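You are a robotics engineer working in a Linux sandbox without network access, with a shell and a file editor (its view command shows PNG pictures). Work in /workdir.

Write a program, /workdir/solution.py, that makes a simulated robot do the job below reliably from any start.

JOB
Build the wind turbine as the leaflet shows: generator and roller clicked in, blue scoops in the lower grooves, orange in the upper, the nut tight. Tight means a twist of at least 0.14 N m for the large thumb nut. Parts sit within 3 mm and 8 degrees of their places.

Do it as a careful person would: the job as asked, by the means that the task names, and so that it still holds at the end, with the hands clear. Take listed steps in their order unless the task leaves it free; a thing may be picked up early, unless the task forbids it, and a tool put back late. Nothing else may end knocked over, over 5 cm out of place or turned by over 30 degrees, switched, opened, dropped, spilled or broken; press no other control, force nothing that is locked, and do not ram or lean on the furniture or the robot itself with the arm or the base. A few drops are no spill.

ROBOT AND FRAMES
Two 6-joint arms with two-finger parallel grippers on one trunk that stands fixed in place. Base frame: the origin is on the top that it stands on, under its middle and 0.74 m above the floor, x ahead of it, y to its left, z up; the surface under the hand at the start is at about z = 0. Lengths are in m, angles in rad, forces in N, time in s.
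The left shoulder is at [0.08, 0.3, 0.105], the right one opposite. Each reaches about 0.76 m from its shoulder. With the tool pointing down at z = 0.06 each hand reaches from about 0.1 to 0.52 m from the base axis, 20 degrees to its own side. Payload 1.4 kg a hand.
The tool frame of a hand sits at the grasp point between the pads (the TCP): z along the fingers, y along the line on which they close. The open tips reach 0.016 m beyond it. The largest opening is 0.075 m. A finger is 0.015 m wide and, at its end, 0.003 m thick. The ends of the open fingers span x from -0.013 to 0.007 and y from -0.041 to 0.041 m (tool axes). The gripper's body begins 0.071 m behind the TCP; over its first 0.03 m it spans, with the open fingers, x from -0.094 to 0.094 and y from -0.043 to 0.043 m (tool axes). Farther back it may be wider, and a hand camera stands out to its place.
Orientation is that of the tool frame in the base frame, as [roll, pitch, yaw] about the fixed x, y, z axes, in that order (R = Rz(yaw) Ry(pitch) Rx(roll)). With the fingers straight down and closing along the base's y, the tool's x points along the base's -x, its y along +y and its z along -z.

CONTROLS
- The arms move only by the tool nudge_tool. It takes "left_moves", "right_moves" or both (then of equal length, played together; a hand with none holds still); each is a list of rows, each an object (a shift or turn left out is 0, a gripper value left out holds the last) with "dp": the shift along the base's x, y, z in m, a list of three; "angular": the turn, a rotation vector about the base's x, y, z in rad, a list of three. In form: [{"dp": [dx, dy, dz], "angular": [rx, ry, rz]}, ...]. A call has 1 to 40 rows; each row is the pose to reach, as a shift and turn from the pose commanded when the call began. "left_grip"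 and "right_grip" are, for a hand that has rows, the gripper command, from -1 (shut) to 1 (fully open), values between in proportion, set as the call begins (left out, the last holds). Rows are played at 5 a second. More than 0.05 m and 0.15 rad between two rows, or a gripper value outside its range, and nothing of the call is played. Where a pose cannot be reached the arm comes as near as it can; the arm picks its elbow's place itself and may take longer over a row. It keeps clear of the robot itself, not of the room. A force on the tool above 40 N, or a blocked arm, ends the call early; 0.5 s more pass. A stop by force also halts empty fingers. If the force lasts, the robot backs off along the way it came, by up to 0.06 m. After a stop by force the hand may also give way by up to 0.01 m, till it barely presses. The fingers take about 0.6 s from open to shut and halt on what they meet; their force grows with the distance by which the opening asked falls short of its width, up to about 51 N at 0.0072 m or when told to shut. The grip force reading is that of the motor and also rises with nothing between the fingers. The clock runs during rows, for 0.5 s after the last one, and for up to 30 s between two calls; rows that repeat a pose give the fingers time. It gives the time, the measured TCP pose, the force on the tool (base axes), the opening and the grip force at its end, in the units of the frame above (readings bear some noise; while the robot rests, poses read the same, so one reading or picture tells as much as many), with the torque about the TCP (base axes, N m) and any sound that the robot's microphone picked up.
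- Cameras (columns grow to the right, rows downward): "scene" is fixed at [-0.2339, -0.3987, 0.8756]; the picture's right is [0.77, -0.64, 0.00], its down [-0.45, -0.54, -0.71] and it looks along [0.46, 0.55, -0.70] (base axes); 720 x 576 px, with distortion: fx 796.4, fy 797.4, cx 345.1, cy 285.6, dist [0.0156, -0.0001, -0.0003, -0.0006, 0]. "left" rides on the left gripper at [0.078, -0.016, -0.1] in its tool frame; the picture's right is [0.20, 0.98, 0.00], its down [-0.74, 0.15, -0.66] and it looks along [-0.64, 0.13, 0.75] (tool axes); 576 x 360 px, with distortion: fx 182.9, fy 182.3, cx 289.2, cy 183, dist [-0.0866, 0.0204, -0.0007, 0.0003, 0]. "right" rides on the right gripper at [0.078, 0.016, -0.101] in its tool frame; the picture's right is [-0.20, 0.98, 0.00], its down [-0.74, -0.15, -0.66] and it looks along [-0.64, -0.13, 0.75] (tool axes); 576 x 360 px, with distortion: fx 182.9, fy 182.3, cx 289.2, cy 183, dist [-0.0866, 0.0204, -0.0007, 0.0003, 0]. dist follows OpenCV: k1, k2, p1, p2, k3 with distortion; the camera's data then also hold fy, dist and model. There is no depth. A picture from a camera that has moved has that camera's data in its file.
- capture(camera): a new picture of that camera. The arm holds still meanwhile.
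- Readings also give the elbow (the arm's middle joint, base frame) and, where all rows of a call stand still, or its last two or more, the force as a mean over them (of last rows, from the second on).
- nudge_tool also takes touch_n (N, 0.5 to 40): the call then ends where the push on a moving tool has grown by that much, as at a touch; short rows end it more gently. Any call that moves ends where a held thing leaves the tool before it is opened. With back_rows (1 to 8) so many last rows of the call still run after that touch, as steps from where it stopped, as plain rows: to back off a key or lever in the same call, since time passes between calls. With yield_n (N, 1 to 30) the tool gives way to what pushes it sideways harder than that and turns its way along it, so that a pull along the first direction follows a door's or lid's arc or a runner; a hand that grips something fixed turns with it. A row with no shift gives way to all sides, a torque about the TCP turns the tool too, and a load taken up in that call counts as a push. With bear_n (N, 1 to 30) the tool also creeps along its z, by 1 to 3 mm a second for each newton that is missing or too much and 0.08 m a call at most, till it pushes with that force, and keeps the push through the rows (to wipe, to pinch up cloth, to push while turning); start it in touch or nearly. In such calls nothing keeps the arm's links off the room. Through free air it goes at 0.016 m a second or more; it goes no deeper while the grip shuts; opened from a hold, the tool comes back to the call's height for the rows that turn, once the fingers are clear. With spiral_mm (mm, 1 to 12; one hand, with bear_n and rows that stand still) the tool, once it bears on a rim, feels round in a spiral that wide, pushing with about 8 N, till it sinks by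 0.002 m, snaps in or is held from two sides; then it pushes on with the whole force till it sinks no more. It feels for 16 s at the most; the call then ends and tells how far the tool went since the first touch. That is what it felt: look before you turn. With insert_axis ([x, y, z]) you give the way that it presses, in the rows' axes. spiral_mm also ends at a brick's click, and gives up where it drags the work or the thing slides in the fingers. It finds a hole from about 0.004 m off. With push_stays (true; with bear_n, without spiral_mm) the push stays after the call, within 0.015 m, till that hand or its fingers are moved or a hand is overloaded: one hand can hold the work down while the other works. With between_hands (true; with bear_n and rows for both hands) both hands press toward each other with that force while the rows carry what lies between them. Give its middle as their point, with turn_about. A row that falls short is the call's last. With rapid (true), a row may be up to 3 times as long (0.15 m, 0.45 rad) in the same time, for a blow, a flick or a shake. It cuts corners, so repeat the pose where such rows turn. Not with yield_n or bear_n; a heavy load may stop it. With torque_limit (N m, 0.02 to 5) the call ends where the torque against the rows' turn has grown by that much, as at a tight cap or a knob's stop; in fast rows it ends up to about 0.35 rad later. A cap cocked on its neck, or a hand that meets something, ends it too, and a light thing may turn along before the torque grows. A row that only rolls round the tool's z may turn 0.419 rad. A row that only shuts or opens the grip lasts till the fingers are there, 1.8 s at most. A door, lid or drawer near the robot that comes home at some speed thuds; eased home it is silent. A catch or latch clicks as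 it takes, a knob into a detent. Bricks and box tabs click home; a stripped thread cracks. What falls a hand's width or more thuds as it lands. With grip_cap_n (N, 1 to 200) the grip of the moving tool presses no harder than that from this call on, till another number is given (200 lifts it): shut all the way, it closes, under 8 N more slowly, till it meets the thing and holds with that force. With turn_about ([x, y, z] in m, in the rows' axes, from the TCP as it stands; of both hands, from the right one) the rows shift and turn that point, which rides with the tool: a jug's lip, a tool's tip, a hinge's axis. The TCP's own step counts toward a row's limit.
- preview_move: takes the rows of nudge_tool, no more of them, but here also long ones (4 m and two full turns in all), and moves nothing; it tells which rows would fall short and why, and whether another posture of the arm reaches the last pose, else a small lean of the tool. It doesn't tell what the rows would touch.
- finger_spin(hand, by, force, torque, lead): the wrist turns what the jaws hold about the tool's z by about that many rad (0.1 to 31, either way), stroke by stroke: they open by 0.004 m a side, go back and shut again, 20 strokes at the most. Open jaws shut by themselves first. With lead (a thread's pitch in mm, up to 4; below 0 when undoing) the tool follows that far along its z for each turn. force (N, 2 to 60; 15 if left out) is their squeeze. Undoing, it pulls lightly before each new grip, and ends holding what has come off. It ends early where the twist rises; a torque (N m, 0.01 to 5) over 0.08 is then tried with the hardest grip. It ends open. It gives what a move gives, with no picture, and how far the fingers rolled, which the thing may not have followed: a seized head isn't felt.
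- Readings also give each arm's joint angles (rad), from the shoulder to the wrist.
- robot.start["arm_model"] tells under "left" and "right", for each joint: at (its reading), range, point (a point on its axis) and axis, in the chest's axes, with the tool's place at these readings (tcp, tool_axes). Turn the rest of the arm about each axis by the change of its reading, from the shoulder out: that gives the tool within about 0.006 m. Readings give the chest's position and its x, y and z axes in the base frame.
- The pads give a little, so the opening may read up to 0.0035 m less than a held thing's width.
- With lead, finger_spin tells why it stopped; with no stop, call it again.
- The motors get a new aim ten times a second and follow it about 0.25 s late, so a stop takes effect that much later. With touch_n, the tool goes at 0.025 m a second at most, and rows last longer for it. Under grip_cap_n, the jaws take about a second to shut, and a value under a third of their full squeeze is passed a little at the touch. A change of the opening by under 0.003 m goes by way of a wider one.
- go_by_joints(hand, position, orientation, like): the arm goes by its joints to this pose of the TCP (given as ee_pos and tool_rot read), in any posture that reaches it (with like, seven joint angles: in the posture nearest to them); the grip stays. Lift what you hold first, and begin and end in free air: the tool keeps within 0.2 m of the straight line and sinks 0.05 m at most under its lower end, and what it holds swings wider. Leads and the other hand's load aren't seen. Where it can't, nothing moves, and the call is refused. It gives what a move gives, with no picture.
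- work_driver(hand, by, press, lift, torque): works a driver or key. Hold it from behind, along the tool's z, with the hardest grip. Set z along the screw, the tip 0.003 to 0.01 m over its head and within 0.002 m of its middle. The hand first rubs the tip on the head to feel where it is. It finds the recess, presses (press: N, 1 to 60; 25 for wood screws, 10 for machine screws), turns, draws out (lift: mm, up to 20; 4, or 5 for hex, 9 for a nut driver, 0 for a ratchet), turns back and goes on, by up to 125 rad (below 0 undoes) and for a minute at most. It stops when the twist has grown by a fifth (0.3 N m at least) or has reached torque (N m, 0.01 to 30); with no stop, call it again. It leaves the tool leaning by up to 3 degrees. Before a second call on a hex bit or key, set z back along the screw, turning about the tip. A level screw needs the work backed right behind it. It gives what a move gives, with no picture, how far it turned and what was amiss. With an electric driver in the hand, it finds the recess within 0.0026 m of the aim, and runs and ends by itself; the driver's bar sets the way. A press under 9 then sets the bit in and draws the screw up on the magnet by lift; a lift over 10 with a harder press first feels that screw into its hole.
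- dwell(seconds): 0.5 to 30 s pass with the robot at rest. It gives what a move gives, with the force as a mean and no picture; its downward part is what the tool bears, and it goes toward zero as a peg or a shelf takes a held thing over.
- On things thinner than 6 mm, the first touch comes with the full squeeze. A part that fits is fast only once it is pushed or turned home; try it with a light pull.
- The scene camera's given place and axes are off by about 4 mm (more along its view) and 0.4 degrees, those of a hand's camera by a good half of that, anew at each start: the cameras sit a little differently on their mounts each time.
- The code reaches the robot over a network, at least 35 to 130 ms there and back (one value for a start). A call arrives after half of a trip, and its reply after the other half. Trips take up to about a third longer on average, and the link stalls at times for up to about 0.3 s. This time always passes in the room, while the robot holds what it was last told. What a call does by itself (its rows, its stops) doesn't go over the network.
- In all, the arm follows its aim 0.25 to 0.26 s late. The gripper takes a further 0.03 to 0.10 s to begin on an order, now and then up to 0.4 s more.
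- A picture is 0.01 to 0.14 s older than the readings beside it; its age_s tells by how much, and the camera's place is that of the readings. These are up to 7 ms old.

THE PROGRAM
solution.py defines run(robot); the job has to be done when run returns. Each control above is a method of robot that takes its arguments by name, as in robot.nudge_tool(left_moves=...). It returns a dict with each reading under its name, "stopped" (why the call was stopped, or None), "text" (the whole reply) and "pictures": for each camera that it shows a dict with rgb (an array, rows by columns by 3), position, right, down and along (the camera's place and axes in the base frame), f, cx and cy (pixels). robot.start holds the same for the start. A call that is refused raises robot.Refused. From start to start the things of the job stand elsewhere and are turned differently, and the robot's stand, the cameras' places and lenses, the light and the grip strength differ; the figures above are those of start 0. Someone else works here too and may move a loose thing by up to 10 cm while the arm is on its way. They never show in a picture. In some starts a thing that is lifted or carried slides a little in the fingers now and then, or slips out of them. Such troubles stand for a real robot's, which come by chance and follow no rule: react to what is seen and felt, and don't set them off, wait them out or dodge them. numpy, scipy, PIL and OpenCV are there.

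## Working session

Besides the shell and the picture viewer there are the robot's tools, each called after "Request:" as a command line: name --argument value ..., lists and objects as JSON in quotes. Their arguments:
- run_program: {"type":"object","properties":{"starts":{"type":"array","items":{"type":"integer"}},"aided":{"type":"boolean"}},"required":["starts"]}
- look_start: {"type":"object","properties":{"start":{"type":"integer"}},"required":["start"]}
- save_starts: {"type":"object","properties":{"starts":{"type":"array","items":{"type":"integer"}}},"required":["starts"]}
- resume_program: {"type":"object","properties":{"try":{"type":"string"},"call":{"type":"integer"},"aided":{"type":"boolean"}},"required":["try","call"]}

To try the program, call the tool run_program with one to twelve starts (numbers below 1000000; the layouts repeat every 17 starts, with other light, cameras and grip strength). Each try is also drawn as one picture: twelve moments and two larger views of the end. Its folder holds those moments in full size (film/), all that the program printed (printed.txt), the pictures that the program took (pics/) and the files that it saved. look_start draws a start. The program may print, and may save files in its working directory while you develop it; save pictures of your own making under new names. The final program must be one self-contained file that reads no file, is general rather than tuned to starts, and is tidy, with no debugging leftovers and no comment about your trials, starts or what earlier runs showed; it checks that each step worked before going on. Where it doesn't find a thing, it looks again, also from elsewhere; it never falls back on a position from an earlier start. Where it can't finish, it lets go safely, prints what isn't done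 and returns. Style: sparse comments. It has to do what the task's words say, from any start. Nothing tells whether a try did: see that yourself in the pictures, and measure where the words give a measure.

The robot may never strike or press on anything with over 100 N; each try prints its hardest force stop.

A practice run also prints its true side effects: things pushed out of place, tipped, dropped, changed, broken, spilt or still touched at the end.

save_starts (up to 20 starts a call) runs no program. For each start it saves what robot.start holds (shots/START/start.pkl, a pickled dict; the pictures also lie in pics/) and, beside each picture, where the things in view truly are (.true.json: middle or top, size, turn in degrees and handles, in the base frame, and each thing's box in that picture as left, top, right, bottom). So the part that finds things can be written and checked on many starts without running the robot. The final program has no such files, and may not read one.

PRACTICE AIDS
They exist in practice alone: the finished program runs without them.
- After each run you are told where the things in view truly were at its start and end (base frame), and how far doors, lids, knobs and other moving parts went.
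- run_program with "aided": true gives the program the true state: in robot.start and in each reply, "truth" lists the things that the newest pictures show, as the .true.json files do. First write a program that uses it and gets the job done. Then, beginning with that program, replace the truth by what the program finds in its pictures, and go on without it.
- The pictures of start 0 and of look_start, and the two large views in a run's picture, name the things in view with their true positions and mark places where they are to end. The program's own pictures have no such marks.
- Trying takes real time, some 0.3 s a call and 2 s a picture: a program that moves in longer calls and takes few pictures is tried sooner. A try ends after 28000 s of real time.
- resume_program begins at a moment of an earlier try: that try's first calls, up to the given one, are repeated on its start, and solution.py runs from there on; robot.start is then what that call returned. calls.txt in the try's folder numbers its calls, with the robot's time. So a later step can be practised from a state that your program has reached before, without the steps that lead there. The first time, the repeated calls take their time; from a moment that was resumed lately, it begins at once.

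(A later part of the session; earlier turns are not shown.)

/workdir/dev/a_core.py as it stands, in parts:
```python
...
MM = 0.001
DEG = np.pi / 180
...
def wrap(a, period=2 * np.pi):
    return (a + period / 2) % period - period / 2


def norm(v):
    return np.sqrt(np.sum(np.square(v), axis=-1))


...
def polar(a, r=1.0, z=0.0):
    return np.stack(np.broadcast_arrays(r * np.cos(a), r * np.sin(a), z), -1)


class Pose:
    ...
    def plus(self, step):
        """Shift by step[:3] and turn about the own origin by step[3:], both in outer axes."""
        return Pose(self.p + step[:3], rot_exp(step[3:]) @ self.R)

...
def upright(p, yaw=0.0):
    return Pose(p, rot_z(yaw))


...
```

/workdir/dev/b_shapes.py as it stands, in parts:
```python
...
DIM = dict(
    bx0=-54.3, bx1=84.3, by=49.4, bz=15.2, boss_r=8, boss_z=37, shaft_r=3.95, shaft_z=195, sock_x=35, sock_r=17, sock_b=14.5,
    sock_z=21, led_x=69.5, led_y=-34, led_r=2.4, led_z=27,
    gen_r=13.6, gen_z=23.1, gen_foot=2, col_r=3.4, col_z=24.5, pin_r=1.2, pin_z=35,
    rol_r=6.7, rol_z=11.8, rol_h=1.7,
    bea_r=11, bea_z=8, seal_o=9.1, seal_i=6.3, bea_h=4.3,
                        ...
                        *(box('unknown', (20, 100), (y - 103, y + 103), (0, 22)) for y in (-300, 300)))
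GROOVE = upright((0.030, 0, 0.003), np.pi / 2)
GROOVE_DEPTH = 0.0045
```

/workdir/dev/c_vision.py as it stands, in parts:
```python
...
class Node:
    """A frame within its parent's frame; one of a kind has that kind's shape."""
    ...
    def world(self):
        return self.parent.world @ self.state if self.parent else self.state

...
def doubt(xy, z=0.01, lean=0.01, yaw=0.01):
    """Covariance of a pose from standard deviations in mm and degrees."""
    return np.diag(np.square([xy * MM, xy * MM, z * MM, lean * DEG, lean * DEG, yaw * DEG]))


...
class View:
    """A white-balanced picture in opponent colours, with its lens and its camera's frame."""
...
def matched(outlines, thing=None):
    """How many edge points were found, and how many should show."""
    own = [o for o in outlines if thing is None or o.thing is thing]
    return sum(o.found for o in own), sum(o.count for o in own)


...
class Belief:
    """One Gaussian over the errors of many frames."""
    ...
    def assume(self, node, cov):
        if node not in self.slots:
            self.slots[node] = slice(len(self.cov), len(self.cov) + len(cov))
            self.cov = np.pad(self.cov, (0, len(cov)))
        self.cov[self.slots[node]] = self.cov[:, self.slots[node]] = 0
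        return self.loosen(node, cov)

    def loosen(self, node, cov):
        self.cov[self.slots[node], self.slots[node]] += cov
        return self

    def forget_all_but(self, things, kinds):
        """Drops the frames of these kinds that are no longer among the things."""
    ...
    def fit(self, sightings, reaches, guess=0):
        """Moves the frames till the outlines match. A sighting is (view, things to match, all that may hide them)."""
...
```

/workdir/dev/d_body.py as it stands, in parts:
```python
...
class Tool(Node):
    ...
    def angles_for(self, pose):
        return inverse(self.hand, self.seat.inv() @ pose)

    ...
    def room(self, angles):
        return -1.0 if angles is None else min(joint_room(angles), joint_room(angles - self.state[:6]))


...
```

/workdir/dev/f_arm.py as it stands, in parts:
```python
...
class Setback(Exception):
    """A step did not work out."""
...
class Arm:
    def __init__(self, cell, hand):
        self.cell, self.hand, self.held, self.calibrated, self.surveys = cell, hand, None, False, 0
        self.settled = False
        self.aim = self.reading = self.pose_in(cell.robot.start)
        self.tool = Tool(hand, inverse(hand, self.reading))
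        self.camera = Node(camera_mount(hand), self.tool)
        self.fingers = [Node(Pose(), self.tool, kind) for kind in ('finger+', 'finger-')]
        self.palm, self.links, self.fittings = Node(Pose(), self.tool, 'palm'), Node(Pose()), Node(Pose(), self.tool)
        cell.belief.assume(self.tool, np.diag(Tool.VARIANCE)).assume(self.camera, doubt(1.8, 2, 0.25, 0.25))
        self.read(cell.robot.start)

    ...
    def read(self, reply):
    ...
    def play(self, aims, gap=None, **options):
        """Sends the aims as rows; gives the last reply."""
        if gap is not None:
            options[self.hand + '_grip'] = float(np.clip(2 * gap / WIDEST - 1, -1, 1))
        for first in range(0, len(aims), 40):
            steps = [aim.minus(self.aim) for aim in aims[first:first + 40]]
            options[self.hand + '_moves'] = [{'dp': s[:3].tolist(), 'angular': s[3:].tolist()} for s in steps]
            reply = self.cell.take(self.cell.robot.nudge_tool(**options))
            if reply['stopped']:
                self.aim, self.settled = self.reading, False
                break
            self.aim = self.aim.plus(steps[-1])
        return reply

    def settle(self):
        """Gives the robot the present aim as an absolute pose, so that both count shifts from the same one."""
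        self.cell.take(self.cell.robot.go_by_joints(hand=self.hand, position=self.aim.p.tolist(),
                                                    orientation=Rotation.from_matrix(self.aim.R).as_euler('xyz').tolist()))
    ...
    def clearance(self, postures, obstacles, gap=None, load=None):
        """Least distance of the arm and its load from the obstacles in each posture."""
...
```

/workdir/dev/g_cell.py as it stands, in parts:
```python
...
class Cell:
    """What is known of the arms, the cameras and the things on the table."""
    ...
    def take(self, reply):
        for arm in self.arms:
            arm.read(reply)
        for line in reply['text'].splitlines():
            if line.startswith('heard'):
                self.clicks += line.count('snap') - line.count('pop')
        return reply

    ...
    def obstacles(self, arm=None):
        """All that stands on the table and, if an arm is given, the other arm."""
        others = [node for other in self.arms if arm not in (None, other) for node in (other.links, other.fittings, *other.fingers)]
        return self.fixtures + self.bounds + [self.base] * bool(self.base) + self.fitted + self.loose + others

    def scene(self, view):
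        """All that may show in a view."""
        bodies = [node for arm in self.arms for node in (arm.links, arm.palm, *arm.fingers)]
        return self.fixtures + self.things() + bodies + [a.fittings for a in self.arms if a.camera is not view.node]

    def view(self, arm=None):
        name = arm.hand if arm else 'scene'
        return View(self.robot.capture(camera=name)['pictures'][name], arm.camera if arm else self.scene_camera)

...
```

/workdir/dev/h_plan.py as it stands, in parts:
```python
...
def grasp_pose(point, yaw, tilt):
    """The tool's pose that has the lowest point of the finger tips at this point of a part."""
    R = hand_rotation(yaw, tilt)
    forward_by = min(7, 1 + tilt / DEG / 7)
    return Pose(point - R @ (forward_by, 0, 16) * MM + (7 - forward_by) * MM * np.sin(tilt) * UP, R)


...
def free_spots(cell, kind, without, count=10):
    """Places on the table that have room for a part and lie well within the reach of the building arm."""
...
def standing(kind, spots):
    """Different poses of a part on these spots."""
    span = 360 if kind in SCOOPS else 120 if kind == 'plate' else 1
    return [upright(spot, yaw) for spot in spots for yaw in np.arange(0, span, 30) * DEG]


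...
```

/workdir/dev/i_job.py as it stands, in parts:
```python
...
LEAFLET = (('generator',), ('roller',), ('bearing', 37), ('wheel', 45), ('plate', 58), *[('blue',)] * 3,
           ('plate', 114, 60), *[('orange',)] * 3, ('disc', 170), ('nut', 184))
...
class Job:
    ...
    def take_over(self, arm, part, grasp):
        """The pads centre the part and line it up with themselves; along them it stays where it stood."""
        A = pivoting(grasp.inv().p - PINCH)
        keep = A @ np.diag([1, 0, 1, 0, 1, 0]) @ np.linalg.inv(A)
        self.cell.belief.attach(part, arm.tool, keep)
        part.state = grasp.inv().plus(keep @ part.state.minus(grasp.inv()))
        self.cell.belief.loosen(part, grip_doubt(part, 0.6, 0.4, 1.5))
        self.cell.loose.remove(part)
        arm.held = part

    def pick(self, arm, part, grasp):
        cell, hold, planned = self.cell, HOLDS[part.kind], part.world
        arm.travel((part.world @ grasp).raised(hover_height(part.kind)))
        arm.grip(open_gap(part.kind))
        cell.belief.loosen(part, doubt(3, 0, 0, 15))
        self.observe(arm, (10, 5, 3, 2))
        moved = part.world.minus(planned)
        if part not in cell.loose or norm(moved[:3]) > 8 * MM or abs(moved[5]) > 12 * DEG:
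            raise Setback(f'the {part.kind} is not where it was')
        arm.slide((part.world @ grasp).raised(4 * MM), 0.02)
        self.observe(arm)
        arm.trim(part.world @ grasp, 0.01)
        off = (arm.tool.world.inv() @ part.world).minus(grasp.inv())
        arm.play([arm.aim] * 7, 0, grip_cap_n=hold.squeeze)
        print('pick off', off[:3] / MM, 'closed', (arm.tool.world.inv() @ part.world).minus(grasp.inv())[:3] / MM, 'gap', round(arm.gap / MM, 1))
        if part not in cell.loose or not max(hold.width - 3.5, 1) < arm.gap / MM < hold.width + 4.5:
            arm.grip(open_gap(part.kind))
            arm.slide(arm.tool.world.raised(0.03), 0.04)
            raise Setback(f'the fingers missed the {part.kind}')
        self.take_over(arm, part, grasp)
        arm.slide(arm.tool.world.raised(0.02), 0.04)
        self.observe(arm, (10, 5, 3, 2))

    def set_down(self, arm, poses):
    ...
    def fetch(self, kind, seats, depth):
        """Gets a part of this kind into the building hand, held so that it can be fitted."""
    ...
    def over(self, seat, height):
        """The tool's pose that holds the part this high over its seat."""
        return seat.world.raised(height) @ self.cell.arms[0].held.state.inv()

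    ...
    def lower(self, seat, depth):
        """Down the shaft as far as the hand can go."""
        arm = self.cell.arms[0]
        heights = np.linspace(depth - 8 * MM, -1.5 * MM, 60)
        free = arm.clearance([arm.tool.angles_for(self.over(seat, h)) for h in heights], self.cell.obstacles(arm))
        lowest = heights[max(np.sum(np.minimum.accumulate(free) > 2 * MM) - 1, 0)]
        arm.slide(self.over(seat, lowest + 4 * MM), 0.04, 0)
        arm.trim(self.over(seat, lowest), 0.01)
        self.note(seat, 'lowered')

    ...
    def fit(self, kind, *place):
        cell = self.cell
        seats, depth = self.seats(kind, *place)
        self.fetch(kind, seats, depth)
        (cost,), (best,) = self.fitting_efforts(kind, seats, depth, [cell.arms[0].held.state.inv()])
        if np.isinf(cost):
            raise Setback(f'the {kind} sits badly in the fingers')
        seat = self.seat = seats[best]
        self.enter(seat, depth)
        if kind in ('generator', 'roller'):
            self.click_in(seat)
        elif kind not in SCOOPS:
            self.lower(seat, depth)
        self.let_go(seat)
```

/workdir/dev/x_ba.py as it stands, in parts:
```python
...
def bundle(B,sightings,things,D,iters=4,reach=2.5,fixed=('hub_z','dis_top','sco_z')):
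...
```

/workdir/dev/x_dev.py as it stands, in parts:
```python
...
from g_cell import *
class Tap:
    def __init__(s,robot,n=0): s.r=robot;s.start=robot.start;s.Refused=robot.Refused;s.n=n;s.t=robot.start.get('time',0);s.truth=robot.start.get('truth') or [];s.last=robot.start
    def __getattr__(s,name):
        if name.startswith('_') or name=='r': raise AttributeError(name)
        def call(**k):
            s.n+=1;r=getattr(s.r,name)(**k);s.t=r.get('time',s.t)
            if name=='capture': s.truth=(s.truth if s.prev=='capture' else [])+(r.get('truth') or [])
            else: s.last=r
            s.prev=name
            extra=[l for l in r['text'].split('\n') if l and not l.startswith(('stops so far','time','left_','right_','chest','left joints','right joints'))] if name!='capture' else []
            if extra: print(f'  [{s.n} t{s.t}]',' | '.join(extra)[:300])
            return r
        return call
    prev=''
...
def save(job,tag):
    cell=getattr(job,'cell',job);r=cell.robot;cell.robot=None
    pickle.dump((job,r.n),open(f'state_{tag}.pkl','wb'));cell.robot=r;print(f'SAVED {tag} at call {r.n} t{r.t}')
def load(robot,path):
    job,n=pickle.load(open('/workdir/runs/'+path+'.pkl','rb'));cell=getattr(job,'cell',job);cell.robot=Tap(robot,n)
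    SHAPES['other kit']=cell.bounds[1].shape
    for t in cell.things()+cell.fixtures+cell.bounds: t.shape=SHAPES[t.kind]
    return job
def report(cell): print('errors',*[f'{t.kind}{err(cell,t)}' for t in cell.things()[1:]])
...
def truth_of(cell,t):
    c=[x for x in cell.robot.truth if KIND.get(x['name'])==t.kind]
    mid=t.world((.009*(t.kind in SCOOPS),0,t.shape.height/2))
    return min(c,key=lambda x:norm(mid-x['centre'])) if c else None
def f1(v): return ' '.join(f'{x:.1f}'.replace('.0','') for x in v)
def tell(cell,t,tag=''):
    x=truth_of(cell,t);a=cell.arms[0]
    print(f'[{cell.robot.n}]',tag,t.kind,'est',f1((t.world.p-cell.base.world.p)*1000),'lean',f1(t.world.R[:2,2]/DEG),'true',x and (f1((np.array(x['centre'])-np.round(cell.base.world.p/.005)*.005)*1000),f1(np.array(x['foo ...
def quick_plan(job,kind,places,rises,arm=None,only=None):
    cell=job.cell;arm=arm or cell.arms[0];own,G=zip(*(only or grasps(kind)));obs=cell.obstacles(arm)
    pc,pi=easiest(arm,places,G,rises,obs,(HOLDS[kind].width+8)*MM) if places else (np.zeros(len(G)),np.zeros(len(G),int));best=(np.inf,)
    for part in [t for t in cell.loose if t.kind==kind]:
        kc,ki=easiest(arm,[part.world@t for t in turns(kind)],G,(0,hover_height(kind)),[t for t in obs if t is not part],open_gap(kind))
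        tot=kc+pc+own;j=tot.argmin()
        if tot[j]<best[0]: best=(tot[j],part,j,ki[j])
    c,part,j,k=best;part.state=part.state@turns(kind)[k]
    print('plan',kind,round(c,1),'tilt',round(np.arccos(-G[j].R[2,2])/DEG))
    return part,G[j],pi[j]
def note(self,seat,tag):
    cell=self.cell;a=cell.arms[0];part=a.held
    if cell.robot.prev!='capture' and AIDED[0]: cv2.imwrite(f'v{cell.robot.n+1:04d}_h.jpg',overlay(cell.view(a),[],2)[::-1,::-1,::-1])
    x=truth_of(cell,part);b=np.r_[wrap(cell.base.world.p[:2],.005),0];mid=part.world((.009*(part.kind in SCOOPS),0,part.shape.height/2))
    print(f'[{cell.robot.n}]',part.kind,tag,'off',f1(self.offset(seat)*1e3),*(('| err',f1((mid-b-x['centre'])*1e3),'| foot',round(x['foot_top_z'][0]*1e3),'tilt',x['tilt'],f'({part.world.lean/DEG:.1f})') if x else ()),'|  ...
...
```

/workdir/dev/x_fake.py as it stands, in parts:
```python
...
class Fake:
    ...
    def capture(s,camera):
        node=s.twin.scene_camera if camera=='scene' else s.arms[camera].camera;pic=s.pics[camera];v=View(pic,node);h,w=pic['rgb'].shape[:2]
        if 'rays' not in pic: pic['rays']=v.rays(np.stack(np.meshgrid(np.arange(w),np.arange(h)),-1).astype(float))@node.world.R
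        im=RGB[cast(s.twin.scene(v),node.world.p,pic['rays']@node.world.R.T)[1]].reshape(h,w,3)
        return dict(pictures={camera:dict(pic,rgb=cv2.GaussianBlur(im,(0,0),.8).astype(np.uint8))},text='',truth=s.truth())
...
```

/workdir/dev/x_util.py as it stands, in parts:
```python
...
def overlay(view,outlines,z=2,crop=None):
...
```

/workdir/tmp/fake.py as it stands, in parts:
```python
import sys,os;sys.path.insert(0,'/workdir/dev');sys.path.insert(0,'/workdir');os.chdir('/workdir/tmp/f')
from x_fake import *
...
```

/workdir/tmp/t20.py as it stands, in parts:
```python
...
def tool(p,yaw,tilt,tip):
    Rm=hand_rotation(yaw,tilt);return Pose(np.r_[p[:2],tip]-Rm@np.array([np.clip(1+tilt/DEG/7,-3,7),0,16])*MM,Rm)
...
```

```bash
cd /workdir && python3 - <<'EOF'
import re
def sub(f,a,b,n=1):
    s=open(f).read();assert a in s,(f,a);open(f,'w').write(s.replace(a,b,n))
sub('dev/g_cell.py','''            arm.read(reply)
        for line in''','''            arm.read(reply)
        return self.listen(reply)

    def listen(self, reply):
        for line in''')
sub('dev/g_cell.py',"View(self.robot.capture(camera=name)['pictures'][name]","View(self.listen(self.robot.capture(camera=name))['pictures'][name]")
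sub('dev/c_vision.py','''    def loosen(self, node, cov):
        self.cov[''','''    def loosen(self, node, cov):
        if node.kind in ROUND:
            spin = np.r_[0, 0, 0, node.state.R[:, 2]]
            cov = (np.eye(6) - np.outer(spin, spin)) @ cov @ (np.eye(6) - np.outer(spin, spin))
        self.cov[''')
sub('dev/b_shapes.py',"GROOVE = upright","ROUND = ('generator', 'roller', 'bearing', 'wheel', 'disc', 'nut')\nGROOVE = upright")
sub('dev/i_job.py',"np.minimum.accumulate(free) > 2 * MM","np.minimum.accumulate(free) > 4 * MM")
sub('dev/x_dev.py','''            s.prev=name
''','''            s.prev=name
            if LOG[0]:
                with open('log.pkl','ab') as f: pickle.dump((s.n,name,k,dict(r,pictures={c:{a:b for a,b in p.items() if a!='rgb'} for c,p in (r.get('pictures') or {}).items()})),f)
''')
sub('dev/x_dev.py',"class Tap:","LOG=[1]\nclass Tap:")
sub('dev/x_dev.py',"s.last=robot.start\n","s.last=robot.start;LOG[0] and pickle.dump((n,robot.start),open('start.pkl','wb'))\n")
sub('dev/x_dev.py',"if name!='capture' else []","if name!='capture' else [l for l in r['text'].split('\\n') if l.startswith('heard')]")
s=open('dev/x_dev.py').read()
i=s.index('def tell');j=s.index('def quick_plan');k=s.index('def note')
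s=s[:i]+'''def gauge(cell):
    if not hasattr(cell,'true_shaft'):
        e=[t.world((.009*(t.kind in SCOOPS),0,t.shape.height/2))-x['centre'] for t in cell.loose for x in [truth_of(cell,t)] if x]
        e=[v for v in e if norm(v)<.02]
        if len(e)<3: return np.zeros(3)
        cell.true_shaft=np.r_[np.round((cell.base.world.p-np.median(e,0)-(.045,.025,0))[:2]/.05)*.05+(.045,.025),0]
    return cell.base.world.p-cell.true_shaft
def tell(cell,t,tag=''):
    x=truth_of(cell,t);b=gauge(cell);mid=t.world((.009*(t.kind in SCOOPS),0,t.shape.height/2))
    print(f'[{cell.robot.n}]',tag,t.kind,'est',f1((t.world.p-cell.base.world.p)*1000),'lean',f1(t.world.R[:2,2]/DEG),*(('| err',f1((mid-b-x['centre'])*1e3),'| z',f1(np.array(x['foot_top_z'])*1000),'yaw',x['yaw'],'tilt',x['tilt']) if x else ()))
'''+s[k:].replace("b=np.r_[wrap(cell.base.world.p[:2],.005),0]","b=gauge(cell)")+'''
class Replay:
    class Refused(Exception): pass
    def __init__(s,run,after=0):
        import glob
        s.dir='/workdir/runs/'+run;LOG[0]=0;s.log=[];f=open(s.dir+'/log.pkl','rb');s.start=pickle.load(open(s.dir+'/start.pkl','rb'))[1]
        pics=iter(sorted((p for p in glob.glob(s.dir+'/pics/*.png') if '/000_' not in p),key=lambda p:int(p.split('/')[-1].split('_')[0])))
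        while f.peek(1):
            n,name,k,r=pickle.load(f)
            for c,p in r['pictures'].items(): p['file']=next(pics);assert c in p['file'],(n,c,p['file'])
            s.log.append((n,name,k,r))
        s.by={e[0]:e for e in s.log};s.n=max(after,s.log[0][0]-1)
    def get(s,n):
        r=s.by[n][3]
        return dict(r,pictures={c:dict(p,rgb=cv2.imread(p['file'])[...,::-1]) for c,p in r['pictures'].items()})
    def __getattr__(s,name):
        if name.startswith('_'): raise AttributeError(name)
        def call(**k):
            s.n+=1
            if s.n not in s.by or s.by[s.n][1]!=name: raise EOFError(f'replay ends at {s.n} {name}')
            return s.get(s.n)
        return call
'''
open('dev/x_dev.py','w').write(s)
EOF
cat > solution.py <<'EOF'
import sys
sys.path.insert(0,'/workdir/dev')
from x_dev import *
def run(robot):
    t0=time.time();job=load(robot,'022_start1/state_s5');cell=job.cell
    for k,step in list(enumerate(LEAFLET))[5:8]:
        for tr in range(3):
            try: job.fit(*step);break
            except Setback as e: print('SETBACK',e)
        tell(cell,cell.fitted[-1],'done');save(job,f's{k+1}');print('real',round(time.time()-t0))
EOF
```

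```text
(no output)
```

Request:
resume_program --try "022_start1" --call 174 --aided true

```text
start 1: the program ran to its end; ended at 348 s after 71 calls; force stops 0; side effects: none; picture: runs/023_start1/film.png
truly, at the start (base frame, m): ball bearing middle [0.272, 0.067, 0.004], turned -53.0 degrees; drive wheel middle [0.157, 0.029, 0.007], turned -38.0 degrees; rotor plate middle [0.414, 0.321, 0.028], turned -73.0 degrees; blue scoop middle [0.185, -0.063, 0.026], turned 15.0 degrees; blue scoop middle [0.37, -0.075, 0.026], turned 123.0 degrees; blue scoop middle [0.264, 0.256, 0.026], turned -3.0 degrees; rotor plate middle [0.457, 0.149, 0.028], turned -160.0 degrees; orange scoop middle [0.273, 0.338, 0.026], turned -44.0 degrees; orange scoop middle [0.212, -0.116, 0.026], turned 49.0 degrees; orange scoop middle [0.442, -0.079, 0.026], turned 136.0 degrees; rotor disc middle [0.208, 0.442, 0.007], turned 156.0 degrees; generator middle [0.132, -0.116, 0.018], turned -60.0 degrees; drive roller middle [0.391, 0.009, 0.006], turned -84.0 degrees; large thumb nut middle [0.453, -0.003, 0.008], turned -56.0 degrees; axle keeper middle [0.395, -0.32, 0.005], turned -90.0 degrees; axle keeper middle [0.395, -0.26, 0.005], turned -90.0 degrees
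truly, at the end (base frame, m): rotor plate middle [0.345, 0.175, 0.086], turned -89.0 degrees; blue scoop middle [0.355, 0.145, 0.087], turned -89.0 degrees; blue scoop middle [0.314, 0.182, 0.087], turned 151.0 degrees; blue scoop middle [0.181, -0.044, 0.009], turned 4.0 degrees; rotor plate middle [0.457, 0.149, 0.028], turned -160.0 degrees; orange scoop middle [0.273, 0.338, 0.026], turned -44.0 degrees; orange scoop middle [0.212, -0.116, 0.026], turned 49.0 degrees; orange scoop middle [0.442, -0.079, 0.026], turned 136.0 degrees; rotor disc middle [0.208, 0.442, 0.007], turned 156.0 degrees; generator middle [0.345, 0.14, 0.035], turned -38.0 degrees; large thumb nut middle [0.453, -0.003, 0.008], turned -56.0 degrees; turbine leaflet middle [0.645, 0.149, 0.133], turned -91.0 degrees; wheel axle middle [0.285, -0.31, 0.022], turned -90.0 degrees; buggy chassis middle [0.455, -0.51, 0.028], turned -90.0 degrees; axle keeper middle [0.395, -0.32, 0.005], turned -90.0 degrees; wheel axle middle [0.285, -0.23, 0.022], turned -90.0 degrees
plan blue 2.9 left [266. 253.] tilt 10 arc 5 spot None
SETBACK the blue is not where it was
plan blue 2.9 left [267. 252.] tilt 10 arc 5 spot None
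  [182 t238.7] look (1206, 1416) 1.3s ODD generator(3.7 5.4 -1.1)
  [185 t242.9] look (1159, 1368) 1.1s ODD generator(3.7 5.4 -1.1)
pick off [-0.35 -0.56 -0.9 ] closed [ 0.19 -1.23 -1.23] gap 4.2
slid 3.6 [-1.65 -1.38 -2.66  1.76  2.39 -9.21]
SETBACK the blue sits badly in the fingers
plan blue 3.3 left [191. -67.] tilt 10 arc 5 spot None
  [194 t261.7] look (543, 603) 1.0s ODD blue(7.3 -14.7 17 12 tilt 90/0.0) blue(9.6 32.2 24.6 -6.5 tilt 0/4.5)
  [194] found blue [187. -92.] (2.7 5.3 0 0.3)
  [194] found orange [ 222. -117.] (3 5.1 0 -0.1)
SETBACK the blue is not where it was
[194] done plate est -0.1 -0.2 58 lean -0.2 -0.1 | err -0.2 -0.3 0 | z 58 114 yaw -89.0 tilt 0
SAVED s6 at call 194 t261.7
real 31
plan blue 3.5 left [382. -64.] tilt 30 arc -26 spot None
  [198 t273.3] look (662, 796) 0.8s ODD blue(-13 1.5 27.2 158 tilt 0/17.8)
  [201 t276.1] look (578, 716) 0.6s ODD blue(-14.5 3 10.8 156.2 tilt 0/18.2)
pick off [-1.   -0.03 -1.05] closed [-0.34 -0.41 -0.9 ] gap 3.8
slid 2.3 [-1.28 -0.22 -1.33 -0.72 -0.14  2.44]
[213] blue lined off 0.6 1 7.2 | err -0.3 0.4 0.1 | foot 68 tilt 1 (0.4) | lag 1.1 -2 0.4 | F 3.2 -1.1 1.9
[215] blue entered off -0.9 -0.4 -0.7 | err 0.2 0.1 0.2 | foot 60 tilt 0 (0.3) | lag 2.3 -1.5 -0.4 | F 1.2 0.2 4.1
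let go blue (124, 140) [ 0.1   0.13  0.23 -1.05  0.06 -0.01]
[219] done blue est -26.3 14.5 61.1 lean -0.7 0.7 | err -0 -0 0.2 | z 61 113 yaw 151.0 tilt 0
SAVED s7 at call 219 t301.2
real 67
plan blue 3.6 left [188. -92.] tilt 10 arc 5 spot None
pick off [-0.15 -0.29  0.16] closed [ 0.04 -1.13 -1.39] gap 4.2
slid 3.2 [ -2.74  -0.76  -0.9    0.88   0.92 -10.46]
[239] blue lined off 0.3 0.6 7.8 | err -0.5 0.4 0.6 | foot 68 tilt 0 (0.3) | lag 1.2 -2.5 0.2 | F 2.7 -2.2 1.8
[241] blue entered off 0.1 -0.4 -0.6 | err -0.7 -0.5 0.2 | foot 60 tilt 0 (0.3) | lag 1.4 -1.8 -0.8 | F 4.1 -2.4 6.3
let go blue (67, 69) [-0.02  0.05  0.29  0.56  0.19 -1.96]
[245] done blue est 0.3 -30.2 61.1 lean 0.3 -0.5 | err -0.6 -0.6 0 | z 61 113 yaw -89.0 tilt 0
SAVED s8 at call 245 t347.4
real 109
```

```bash
cd /workdir && python3 - <<'EOF'
def sub(f,a,b,n=1):
    s=open(f).read();assert a in s,(f,a);open(f,'w').write(s.replace(a,b,n))
sub('dev/f_arm.py','''            self.aim = self.aim.plus(steps[-1])
        return reply
''','''            self.aim = self.aim.plus(steps[-1])
        if self.held and self.gap < max(self.held_gap - 5 * MM, 1.2 * MM):
            kind, self.held = self.held.kind, None
            raise Setback(f'the {kind} slipped out of the fingers')
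        return reply
''')
sub('dev/f_arm.py',"self.settled = False\n        self.aim = self.reading = ","self.settled, self.held_gap = False, 0.0\n        self.aim = self.reading = ")
sub('dev/i_job.py',"        arm.held = part\n","        arm.held, arm.held_gap = part, arm.gap\n")
sub('dev/i_job.py','''        self.fetch(kind, seats, depth)
''','''        if not cell.arms[0].held:
            self.fetch(kind, seats, depth)
''')
sub('dev/i_job.py','''            raise Setback(f'the {kind} sits badly''','''            self.set_down(cell.arms[0], standing(kind, free_spots(cell, kind, cell.arms[0].held)))
            raise Setback(f'the {kind} sits badly''')
sub('dev/i_job.py',"        if part not in cell.loose or norm(moved","        print('moved', part in cell.loose, moved / np.repeat([MM, DEG], 3)) if norm(moved[:3]) > 2 * MM else 0\n        if part not in cell.loose or norm(moved")
EOF
cat > tmp/t24.py <<'EOF'
import sys,os;sys.path.insert(0,'/workdir/dev');os.chdir('/workdir/tmp/f')
from x_dev import *
r=Replay('023_start1');job=load(r,'022_start1/state_s5');cell=job.cell;a=cell.arms[0]
print([ (t.kind,round(t.world.yaw/DEG)) for t in cell.loose])
for i in range(2):
  try: job.fit('blue')
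  except (Setback,EOFError) as e: print(e)
print([ (t.kind,round(t.world.yaw/DEG)) for t in cell.loose]);report(cell)
seats,depth=job.seats('blue')
for s in seats:
    for h in (0,.0165):
        q=a.tool.angles_for(job.over(s,h));print(h,round(a.tool.room(q),2),q is not None and a.clearance([q],cell.obstacles(),.01)*1000)
EOF
python3 tmp/t24.py
```

```text
Traceback (most recent call last):
  File "/workdir/tmp/t24.py", line 3, in <module>
    r=Replay('023_start1');job=load(r,'022_start1/state_s5');cell=job.cell;a=cell.arms[0]
  File "/workdir/dev/x_dev.py", line 85, in __init__
    for c,p in r['pictures'].items(): p['file']=next(pics);assert c in p['file'],(n,c,p['file'])
                                                                  ^^^^^^^^^^^^^^
AssertionError: (177, 'left', '/workdir/runs/023_start1/pics/203_scene.png')
```

```bash
cd /workdir && ls runs/023_start1/pics | grep png | head -8; sed -n '173,182p' runs/023_start1/calls.txt
```

```text
203_scene.png
206_left.png
207_scene.png
210_left.png
211_scene.png
213_left.png
214_scene.png
218_left.png
173 224.9 s capture
174 225.0 s capture
175 231.1 s nudge_tool
176 232.7 s nudge_tool
177 232.7 s capture
178 232.8 s capture
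179 237.3 s nudge_tool
180 238.7 s nudge_tool
181 238.8 s capture
182 238.8 s capture
```

```bash
cd /workdir && ls runs/023_start1/pics | grep -c png; sed -n '175,$p' runs/023_start1/calls.txt | grep -c capture; python3 - <<'EOF'
def sub(f,a,b,n=1):
    s=open(f).read();assert a in s,(f,a);open(f,'w').write(s.replace(a,b,n))
sub('dev/x_dev.py',"pics=iter(sorted(","pics=(sorted(")
sub('dev/x_dev.py','''            for c,p in r['pictures'].items(): p['file']=next(pics);assert c in p['file'],(n,c,p['file'])
            s.log.append((n,name,k,r))
''','''            s.log.append((n,name,k,r))
        for n,_,_,r in s.log[::-1]:
            for c,p in r['pictures'].items():
                if pics: p['file']=pics.pop();assert c in p['file'],(n,c,p['file'])
''')
EOF
ls runs/023_start1/pics | head -3; ls runs/023_start1 | grep -v ^v0
```

```text
37
36
203_scene.json
203_scene.png
206_left.json
calls.txt
film
film.png
log.pkl
pics
printed.txt
solution.py
start.pkl
state_s6.pkl
state_s7.pkl
state_s8.pkl
```

```bash
cd /workdir && python3 tmp/t24.py
```

```text
[('disc', -98), ('blue', 73), ('blue', -148), ('blue', 106), ('orange', -138), ('orange', 60), ('plate', 80), ('nut', -93)]
plan blue 2.9 left [266. 253.] tilt 10 arc 5 spot None
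the blue is not where it was
plan blue 2.9 left [267. 252.] tilt 10 arc 5 spot None
  [182 t238.7] look (1206, 1416) 1.2s ODD generator(3.7 5.4 -1.1)
  [185 t242.9] look (1159, 1368) 0.9s ODD generator(3.7 5.4 -1.1)
pick off [-0.35 -0.56 -0.9 ] closed [ 0.19 -1.23 -1.23] gap 4.2
slid 3.6 [-1.65 -1.38 -2.66  1.76  2.39 -9.21]
the arm stopped short (None)
[('disc', -96), ('blue', -147), ('blue', 106), ('orange', -139), ('orange', 47), ('plate', 80), ('nut', -93)]
errors generator(3.7 5.4 -1.1) roller(4 5.4 0.3) bearingNone wheelNone plate(3.3 5.6 0 -0.1) disc(2.1 6.4 0) blue(4.7 5.7 0 0.1) blue(3.3 4.3 0 1) orange(4 6 0 -4.8) orange(2.1 6 0 1.2) plate(3.7 6.1 0 -0.2) nut(4.3 5.5 -0.8) blue(4.5 4.7 24.3 9.5 tilt 0/4.5)
0 0.33 [0.06]
0.0165 0.27 [0.51]
0 -0.82 [0.14]
0.0165 -0.82 [1.23]
0 0.34 [1.13]
0.0165 0.28 [1.65]
```

```bash
cd /workdir && cat > tmp/t25.py <<'EOF'
import sys,os;sys.path.insert(0,'/workdir/dev');os.chdir('/workdir/tmp/f')
from x_dev import *
from x_ba import bundle
import copy
S=[];_u=Cell.update
def upd(self,views,reaches=(5,3,2)):
    o=_u(self,views,reaches)
    v=copy.copy(views[0]);sc=self.scene(v);v.node=Node(v.node.world)
    S.append((self.robot.n,v,[Node(t.world,None,t.kind) for t in sc if t.kind and t.kind not in('plate','base','disc')],[t for t in sc if t.kind in('plate','base','disc')]))
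    return o
Cell.update=upd
for st,after in (('022_start1/state_s5',0),('023_start1/state_s7',219)):
    r=Replay('023_start1',after);job=load(r,st);cell=job.cell
    for i in range(2 if not after else 1):
        try: job.fit('blue')
        except (Setback,EOFError) as e: print(e)
th=[Node(t.world,None,t.kind) for t in S[0][3]];B=Belief()
for t in th: B.assume(t,doubt(.01) if t.kind=='base' else doubt(1,.01,.01,2))
th[1].state=upright((*th[0].state.p[:2],.058),th[1].state.yaw)
sg=[]
for n,v,sc,_ in S: B.assume(v.node,doubt(1,1,.5,.5));sg.append((v,th,sc+th))
D=dict(DIM,pla_0=.5);outs=bundle(B,sg,th,D,5)
print([n for n,*_ in S],[matched(outs,t) for t in th])
ims=[overlay(S[k][1],outs,4,(190,50,400,250))[::-1,::-1] for k in (-3,-2)]
cv2.imwrite('/workdir/tmp/a.png',np.hstack(ims)[...,::-1])
EOF
python3 tmp/t25.py | tail -8
```

```text
let go blue (67, 69) [-0.02  0.05  0.29  0.56  0.19 -1.96]
iter 0 2128 0.616741587279352
iter 1 1889 0.35543354267940175
iter 2 1933 0.34632472526673536
iter 3 1945 0.3269311147650401
iter 4 1946 0.3135508166407154
bx0=-52.67±0.34, bx1=84.21±0.43, by=49.42±0.12, bz=16.43±0.27, shaft_r=3.92±0.04, led_x=69.64±1.40, led_y=-34.54±1.33, led_r=2.17±0.17, pla_r=52.14±0.09, pla_z=2.91±0.16, hub_r=9.04±0.07, pla_h=4.13±0.08, gro_c=30.06±0.06, gro_z=8.92±0.14, gro_o=18.86±0.07, gro_i=15.02±0.07, dis_r=51.75±0.13, dis_z=2.16±0.20, dis_hub=7.99±1.34, dis_h=4.47±0.14, bz0=2.11±0.25, pla_0=1.50±0.20, dis_0=1.99±0.21
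[178, 182, 185, 190, 223, 226, 231, 235, 239, 245] [(678, 774), (823, 1053), (585, 604), (577, 593)]
```

View /workdir/tmp/a.png

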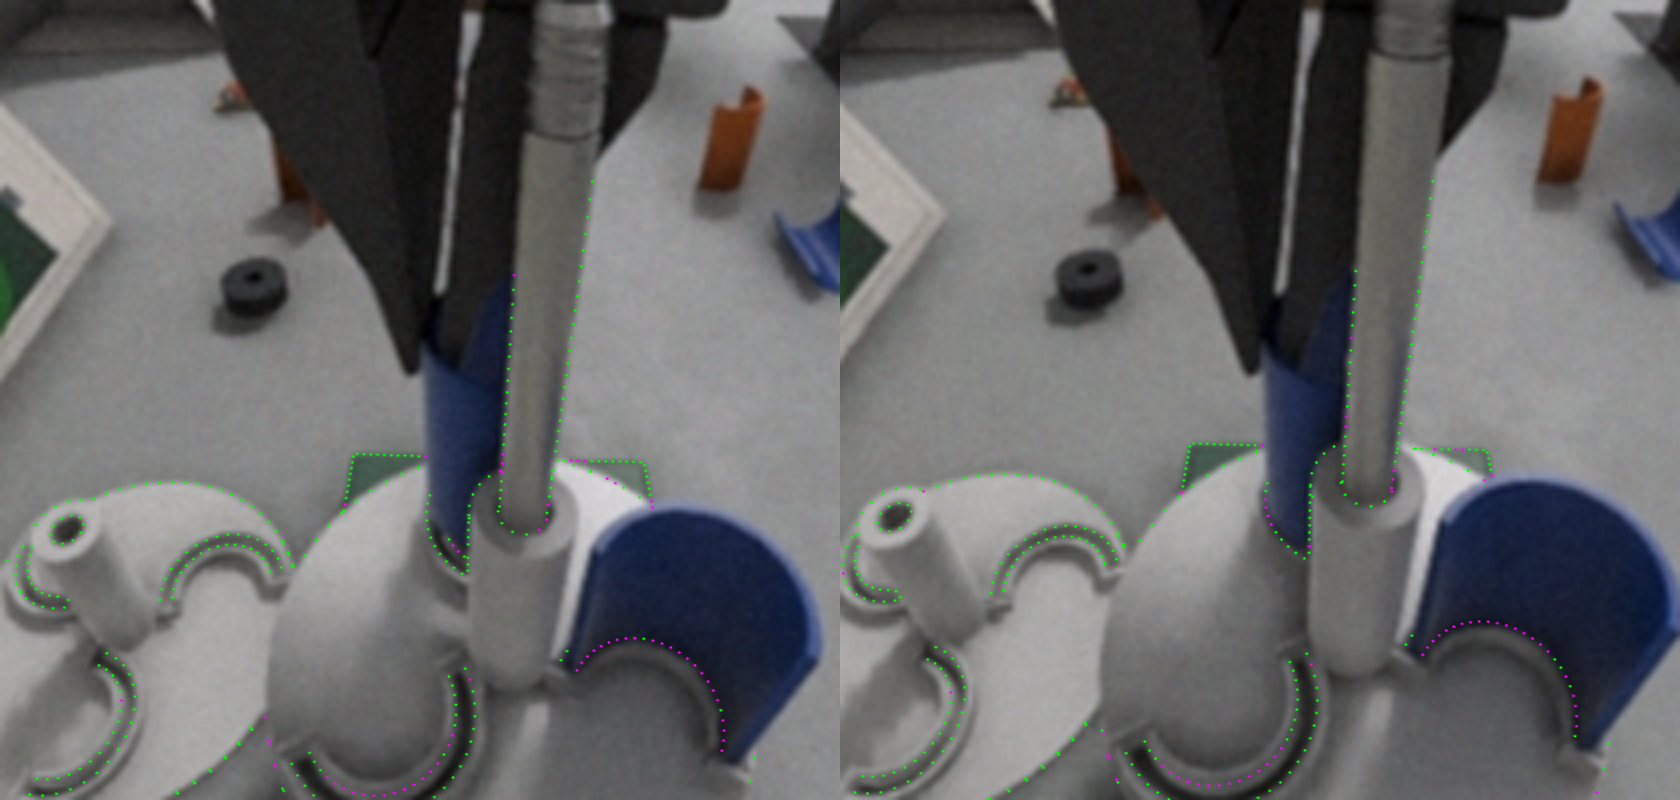

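```bash
cd /workdir && cat > tmp/sub.py <<'EOF'
def sub(f,a,b,n=1):
    f='/workdir/dev/'+f+'.py';s=open(f).read();assert a in s,(f,a);open(f,'w').write(s.replace(a,b,n))
EOF
PYTHONPATH=tmp python3 - <<'EOF'
from sub import sub
sub('b_shapes','gro_z=7.5, gro_o=18.6, gro_i=15.4','gro_z=8.8, gro_o=18.8, gro_i=15.2')
sub('b_shapes','pla_0=2.5','pla_0=1.3')
sub('b_shapes','GROOVE_DEPTH = 0.0045','GROOVE_DEPTH = 0.006')
sub('h_plan','(20, 10, 30), 30)','(30, 20, 40, 10), 30)',2)
sub('h_plan','''                yield 0.5 * rank + arc ** 2, grasp_pose(polar(arc, 17 * MM, hold.tip * MM), arc + side * np.pi / 2, tilt)
''','''                yaw = arc + side * np.pi / 2
                pinch = polar(arc, 17, hold.tip) + polar(yaw, 5.5 * tilt - 3.6)
                yield 0.4 * rank + arc ** 2, grasp_pose(pinch * MM, yaw, tilt)
''')
EOF
sed -i 's/\[5:8\]/[5:13]/' solution.py
```

```text
(no output)
```

Request:
resume_program --try "022_start1" --call 174 --aided true

```text
start 1: the program ran to its end; ended at 573 s after 249 calls; force stops 0; side effects: none; picture: runs/024_start1/film.png
truly, at the start (base frame, m): ball bearing middle [0.272, 0.067, 0.004], turned -53.0 degrees; drive wheel middle [0.157, 0.029, 0.007], turned -38.0 degrees; rotor plate middle [0.414, 0.321, 0.028], turned -73.0 degrees; blue scoop middle [0.185, -0.063, 0.026], turned 15.0 degrees; blue scoop middle [0.37, -0.075, 0.026], turned 123.0 degrees; blue scoop middle [0.264, 0.256, 0.026], turned -3.0 degrees; rotor plate middle [0.457, 0.149, 0.028], turned -160.0 degrees; orange scoop middle [0.273, 0.338, 0.026], turned -44.0 degrees; orange scoop middle [0.212, -0.116, 0.026], turned 49.0 degrees; orange scoop middle [0.442, -0.079, 0.026], turned 136.0 degrees; rotor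 disc middle [0.208, 0.442, 0.007], turned 156.0 degrees; generator middle [0.132, -0.116, 0.018], turned -60.0 degrees; drive roller middle [0.391, 0.009, 0.006], turned -84.0 degrees; large thumb nut middle [0.453, -0.003, 0.008], turned -56.0 degrees; axle keeper middle [0.395, -0.32, 0.005], turned -90.0 degrees; axle keeper middle [0.395, -0.26, 0.005], turned -90.0 degrees
truly, at the end (base frame, m): rotor plate middle [0.345, 0.175, 0.086], turned -116.0 degrees; blue scoop middle [0.164, -0.021, 0.026], turned 61.0 degrees; blue scoop middle [0.316, 0.181, 0.087], turned 149.0 degrees; blue scoop middle [0.384, 0.15, 0.069], turned -88.0 degrees; rotor plate middle [0.345, 0.175, 0.142], turned -151.0 degrees; orange scoop middle [0.336, 0.205, 0.143], turned 89.0 degrees; orange scoop middle [0.323, 0.153, 0.143], turned -151.0 degrees; rotor disc middle [0.345, 0.175, 0.177], turned 77.0 degrees; generator middle [0.345, 0.14, 0.035], turned -38.0 degrees; large thumb nut middle [0.453, -0.003, 0.008], turned -56.0 degrees; wheel axle middle [0.285, -0.31, 0.022], turned -90.0 degrees; turbine leaflet middle [0.645, 0.149, 0.133], turned -91.0 degrees; buggy chassis middle [0.455, -0.51, 0.028], turned -90.0 degrees; axle keeper middle [0.395, -0.32, 0.005], turned -90.0 degrees; wheel axle middle [0.285, -0.23, 0.022], turned -90.0 degrees; roof panel middle [0.485, -0.688, 0.014], turned -90.0 degrees
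g 1.2 -1.3 -1.4 | F 3.5 0.5 6.5
  [370 t494.9] look (869, 1078) 1.1s ODD blue(-26.5 0.7 17.2 -1.5 tilt 90/0.6)
let go orange (78, 81) [ 0.14 -0.13  0.63 -0.35  1.12 -0.37]
[370] done orange est 0.2 29.6 117.3 lean -0.6 1 | err -0.1 -0.8 0.1 | z 117 169 yaw 90.0 tilt 0
SAVED s11 at call 370 t494.9
real 250
plan orange 2.1 left [270. 338.] tilt 30 arc -16 spot None
  [374 t502.1] look (763, 903) 1.9s ODD blue(-26.5 0.7 17.2 -1.5 tilt 90/0.6)
  [377 t506.1] look (701, 820) 1.0s ODD blue(-26.6 0.7 17.2 -1.5 tilt 90/0.6)
pick off [-0.6  -0.18 -0.19] closed [-0.74  0.6  -0.87] gap 3.8
slid 2.6 [-1.94 -0.45 -1.44  1.54 -1.51 -2.24]
  [382 t512.5] look (698, 825) 1.7s ODD blue(-26.6 0.7 17.2 -1.5 tilt 90/0.6)
  [385 t519.3] look (785, 943) 1.1s ODD blue(-26.6 0.7 17.2 -1.5 tilt 90/0.6)
  [389 t523.4] look (736, 925) 1.1s ODD blue(-26.6 0.7 17.2 -1.5 tilt 90/0.6)
[389] orange lined off -1.2 -0.6 8.4 | err -0.8 -0.6 1 | foot 124 tilt 1 (0.1) | lag 2.1 -0.3 -0.1 | F 5.1 -1.6 3.3
[391] orange entered off -0.3 -0.6 0.7 | err -0.1 -0.6 0.2 | foot 116 tilt 1 (0.3) | lag 2.5 0.7 -2.3 | F 4.3 -1.3 7.2
  [395 t531.1] look (738, 889) 1.6s ODD blue(-26.6 0.7 17.2 -1.5 tilt 90/0.6)
let go orange (62, 73) [-0.14  0.01  0.74  0.47  0.21 -0.72]
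[395] done orange est 25.8 -15.8 117.3 lean 0.2 0.1 | err 0.5 -0.1 0.2 | z 117 169 yaw -30.0 tilt 0
SAVED s12 at call 395 t531.1
real 291
plan disc 2.6 left [210. 448.] tilt 22 arc 156 spot None
  [399 t540.9] look (550, 614) 1.0s ODD blue(-26.6 0.7 17.2 -1.6 tilt 90/0.6)
  [402 t543.8] look (529, 593) 0.9s ODD blue(-26.6 0.7 17.2 -1.6 tilt 90/0.6)
pick off [ 1.77 -0.86  0.01] closed [ 1.46 -0.97 -0.18] gap 18.8
  [407 t550.1] look (540, 613) 1.3s ODD blue(-26.6 0.7 17.2 -1.6 tilt 90/0.6)
  [410 t557.2] look (691, 795) 2.2s ODD blue(-26.6 0.7 17.2 -1.6 tilt 90/0.6)
  [414 t562.2] look (658, 771) 1.7s ODD blue(-26.7 0.6 17.2 -1.6 tilt 90/0.6)
[414] disc lined off 0.2 -0.4 27.9 | err 0.3 -0.4 -0.1 | foot 197 tilt 1 (0.1) | lag 1.4 0 -0.1 | F 4.6 -1.1 4.3
[416] disc entered off -0.3 -0.6 16.9 | err -0.2 -0.6 -0 | foot 186 tilt 1 (0.2) | lag 1.5 0.6 -0 | F 5.8 -1.3 4.3
[419] disc lowered off -0.5 -0.2 -0.7 | err -0.5 -0.2 -0.6 | foot 169 tilt 0 (0.3) | lag 0.6 0.1 -0.7 | F 5.7 -1.4 4.5
  [423 t572.5] look (615, 697) 1.2s ODD blue(-26.7 0.6 17.2 -1.6 tilt 90/0.6)
let go disc (163, 169) [ 0.02 -0.02 -0.98  0.36  0.02 -0.  ]
[423] done disc est 0 -0 169 lean -0.3 -0 | err -0 -0 -1 | z 170 184 yaw 77.0 tilt 0
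SAVED s13 at call 423 t572.5
real 328
```

```bash
cd /workdir && grep -v 'ODD blue(-26' runs/024_start1/printed.txt | grep -v '^SAVED\|^real' | head -62 | cut -c1-190; grep SAVED runs/024_start1/printed.txt | tr '\n' ' '
```

```text
plan blue 1.9 left [382. -64.] tilt 40 arc 8 spot None
pick off [ 0.06 -0.35  0.1 ] closed [ 0.11 -0.36 -0.46] gap 4.2
slid 2.0 [-0.98  1.07 -1.01 -1.87  0.53  2.15]
[193] blue lined off 0.1 -0.4 9.8 | err 0.3 -0.5 0.2 | foot 70 tilt 1 (0.6) | lag 2.3 0.8 -0.4 | F -0.5 0.2 3.1
[195] blue entered off 2.7 0.4 -0.4 | err 0.5 1.2 -0 | foot 60 tilt 1 (1.1) | lag 0.2 0.3 -1.4 | F 1.7 -2 5.3
let go blue (80, 90) [ 0.63 -0.28  1.14  1.16  0.85 -1.27]
[199] done blue est -25.6 14.6 61.5 lean 0.8 -0.4 | err -0.8 0.7 0.5 | z 61 113 yaw 149.0 tilt 0
plan blue 4.3 left [266. 252.] tilt 10 arc 14 spot None
SETBACK the blue is not where it was
plan blue 4.2 left [267. 252.] tilt 10 arc 14 spot None
pick off [0.23 0.16 1.15] closed [ 0.36 -0.17  0.64] gap 3.4
  [219] found orange [ 221. -119.] (2.7 2.8 -0 -0.1)
[223] blue lined off 0.4 0.4 8.2 | err -0.5 -0.8 0.7 | foot 68 tilt 1 (0.7) | lag 1.1 -1 -0.6 | F 3.7 -2.8 2.7
[225] blue entered off 2.5 -0.5 3.6 | err 0.2 -0.4 -1.8 | foot 65 tilt 2 (1.6) | lag -0.5 -0.9 -6 | F 2.5 -3 15.1
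let go blue (0, 0) [0. 0. 0. 0. 0. 0.]
[229] done blue est 0.3 -30.2 60.3 lean -0.6 0.1 | err -29.9 -5.1 17.4 | z 56 83 yaw -88.0 tilt 90
plan blue 5.7 left [191. -67.] tilt 30 arc 46 spot None
pick off [-1.39  0.92 -0.18] closed [-0.18  0.29 -0.52] gap 3.6
slid 1.9 [-2.73 -0.33  1.49  0.87 -1.49  4.34]
SETBACK the blue sits badly in the fingers
plan blue 5.6 left [175. -22.] tilt 30 arc 46 spot None
pick off [-0.13 -0.06 -0.7 ] closed [-0.21 -0.7  -1.26] gap 4.0
slid 2.1 [-1.83 -0.75  0.22 -0.29 -1.2   1.18]
SETBACK the blue sits badly in the fingers
plan blue 5.7 left [176. -21.] tilt 30 arc 46 spot None
pick off [ 0.35  1.64 -0.74] closed [ 1.3   1.82 -1.3 ] gap 3.6
slid 3.0 [-3.1  -1.03  0.29  0.44 -1.88  2.35]
slid 1.5 [ 0.3  -0.22 -1.05 -2.17 -0.73 -4.43]
SETBACK the blue sits badly in the fingers
[292] done blue est 0.3 -30.2 60.3 lean -0.6 -0.1 | err -30 -5.1 17.4 | z 56 83 yaw -88.0 tilt 90
plan plate 1.7 left [461. 155.] tilt 37 arc -135 spot None
  [296 t392.6] look (665, 804) 0.9s ODD plate(3.3 5.7 -0.7 26.5 tilt 0/0.6) blue(-26.4 0.8 17.4 -1.5 tilt 90/0.6)
  [299 t395.5] look (603, 781) 0.7s ODD plate(3.3 5.7 -0.7 26.5 tilt 0/0.6) blue(-26.4 0.8 17.4 -1.5 tilt 90/0.6)
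pick off [-0.99  0.16 -1.12] closed [ 0.88  0.05 -2.05] gap 16.0
slid 3.3 [ 0.77 -0.12 -1.23  2.71 -0.23  3.05]
  [304 t402.0] look (645, 785) 1.0s ODD plate(3.4 5.7 -0.7 26.5 tilt 0/0.6) blue(-26.4 0.8 17.4 -1.5 tilt 90/0.6)
slid 1.6 [-1.17 -0.31  1.44  0.08  1.13 -0.47]
[311] plate lined off 0.3 -0.1 83.3 | err 0.3 -1.2 -0.7 | foot 198 tilt 0 (0.1) | lag 1.8 -2.5 1.9 | F 3.1 -0.6 4.7
[313] plate entered off 0.6 -1.1 73.9 | err -0.4 -1.1 -0.1 | foot 188 tilt 0 (0.1) | lag 1.5 -1 0.9 | F 4.3 -0.6 3.6
[316] plate lowered off 0 -0.5 39.4 | err 0 -0.4 -0.6 | foot 153 tilt 1 (0.2) | lag -0.2 0.6 -0.5 | F 6.1 -1.2 3.6
let go plate (290, 334) [ 0.19 -0.1  -0.51  0.32 -0.02 -0.42]
[320] done plate est -0.1 -0.2 113.5 lean -0.3 0 | err -0.2 -0.2 -0.5 | z 114 170 yaw -150.0 tilt 0
plan orange 1.5 left [453. -67.] tilt 30 arc -14 spot None
pick off [ 0.77 -0.32  1.47] closed [ 6.09 -1.69  1.42] gap 3.2
slid 5.6 [-5.56  0.61 -0.85  2.65 -0.65  8.41]
[339] orange lined off -0.4 0.7 8.2 | err -0.2 0.5 0.4 | foot 124 tilt 0 (0.4) | lag 2.7 0.4 1.2 | F 5 -3.8 4.3
[341] orange entered off 0.4 1.1 0.1 | err 0.6 1 0.3 | foot 116 tilt 0 (0.3) | lag 1.9 -1.3 -0.5 | F 2.4 -4 4.6
let go orange (76, 79) [ 0.23  0.18  0.34  0.68  0.51 -0.54]
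[345] done orange est -26.3 -15.1 116.7 lean 0.4 0.3 | err 0.3 0.2 -0.3 | z 117 169 yaw -150.0 tilt 0
plan orange 2.1 left [ 223. -118.] tilt 30 arc 16 spot None
  [349 t466.4] look (299, 322) 0.8s ODD baseNone
  [352 t469.1] look (325, 363) 1.1s ODD baseNone
pick off [-0.72  0.28 -0.47] closed [-0.31  0.19 -1.66] gap 3.6
slid 1.9 [-1.63  0.1   0.2  -1.24 -0.99  2.22]
  [357 t475.8] look (309, 336) 0.8s ODD baseNone
[364] orange lined off 0.6 1.1 9.6 | err 0.5 -0.5 0.2 | foot 126 tilt 1 (0.3) | lag 0.8 -2 0 | F 2.3 -0.8 1.6
[366] orange entered off 0.2 -0.1 0 | err -0 -0.6 0.5 | foot 116 tilt 1 (0.7) | lag 1.2 -1.3 -1.4 | F 3.5 0.5 6.5
let go orange (78, 81) [ 0.14 -0.13  0.63 -0.35  1.12 -0.37]
[370] done orange est 0.2 29.6 117.3 lean -0.6 1 | err -0.1 -0.8 0.1 | z 117 169 yaw 90.0 tilt 0
plan orange 2.1 left [270. 338.] tilt 30 arc -16 spot None
pick off [-0.6  -0.18 -0.19] closed [-0.74  0.6  -0.87] gap 3.8
slid 2.6 [-1.94 -0.45 -1.44  1.54 -1.51 -2.24]
SAVED s6 at call 199 t262.9 SAVED s7 at call 229 t309.4 SAVED s8 at call 292 t382.6 SAVED s9 at call 320 t422.5 SAVED s10 at call 345 t455.9 SAVED s11 at call 370 t494.9 SAVED s12 at call 395 t531.1 SAVED s13 at call 423 t572.5 
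```

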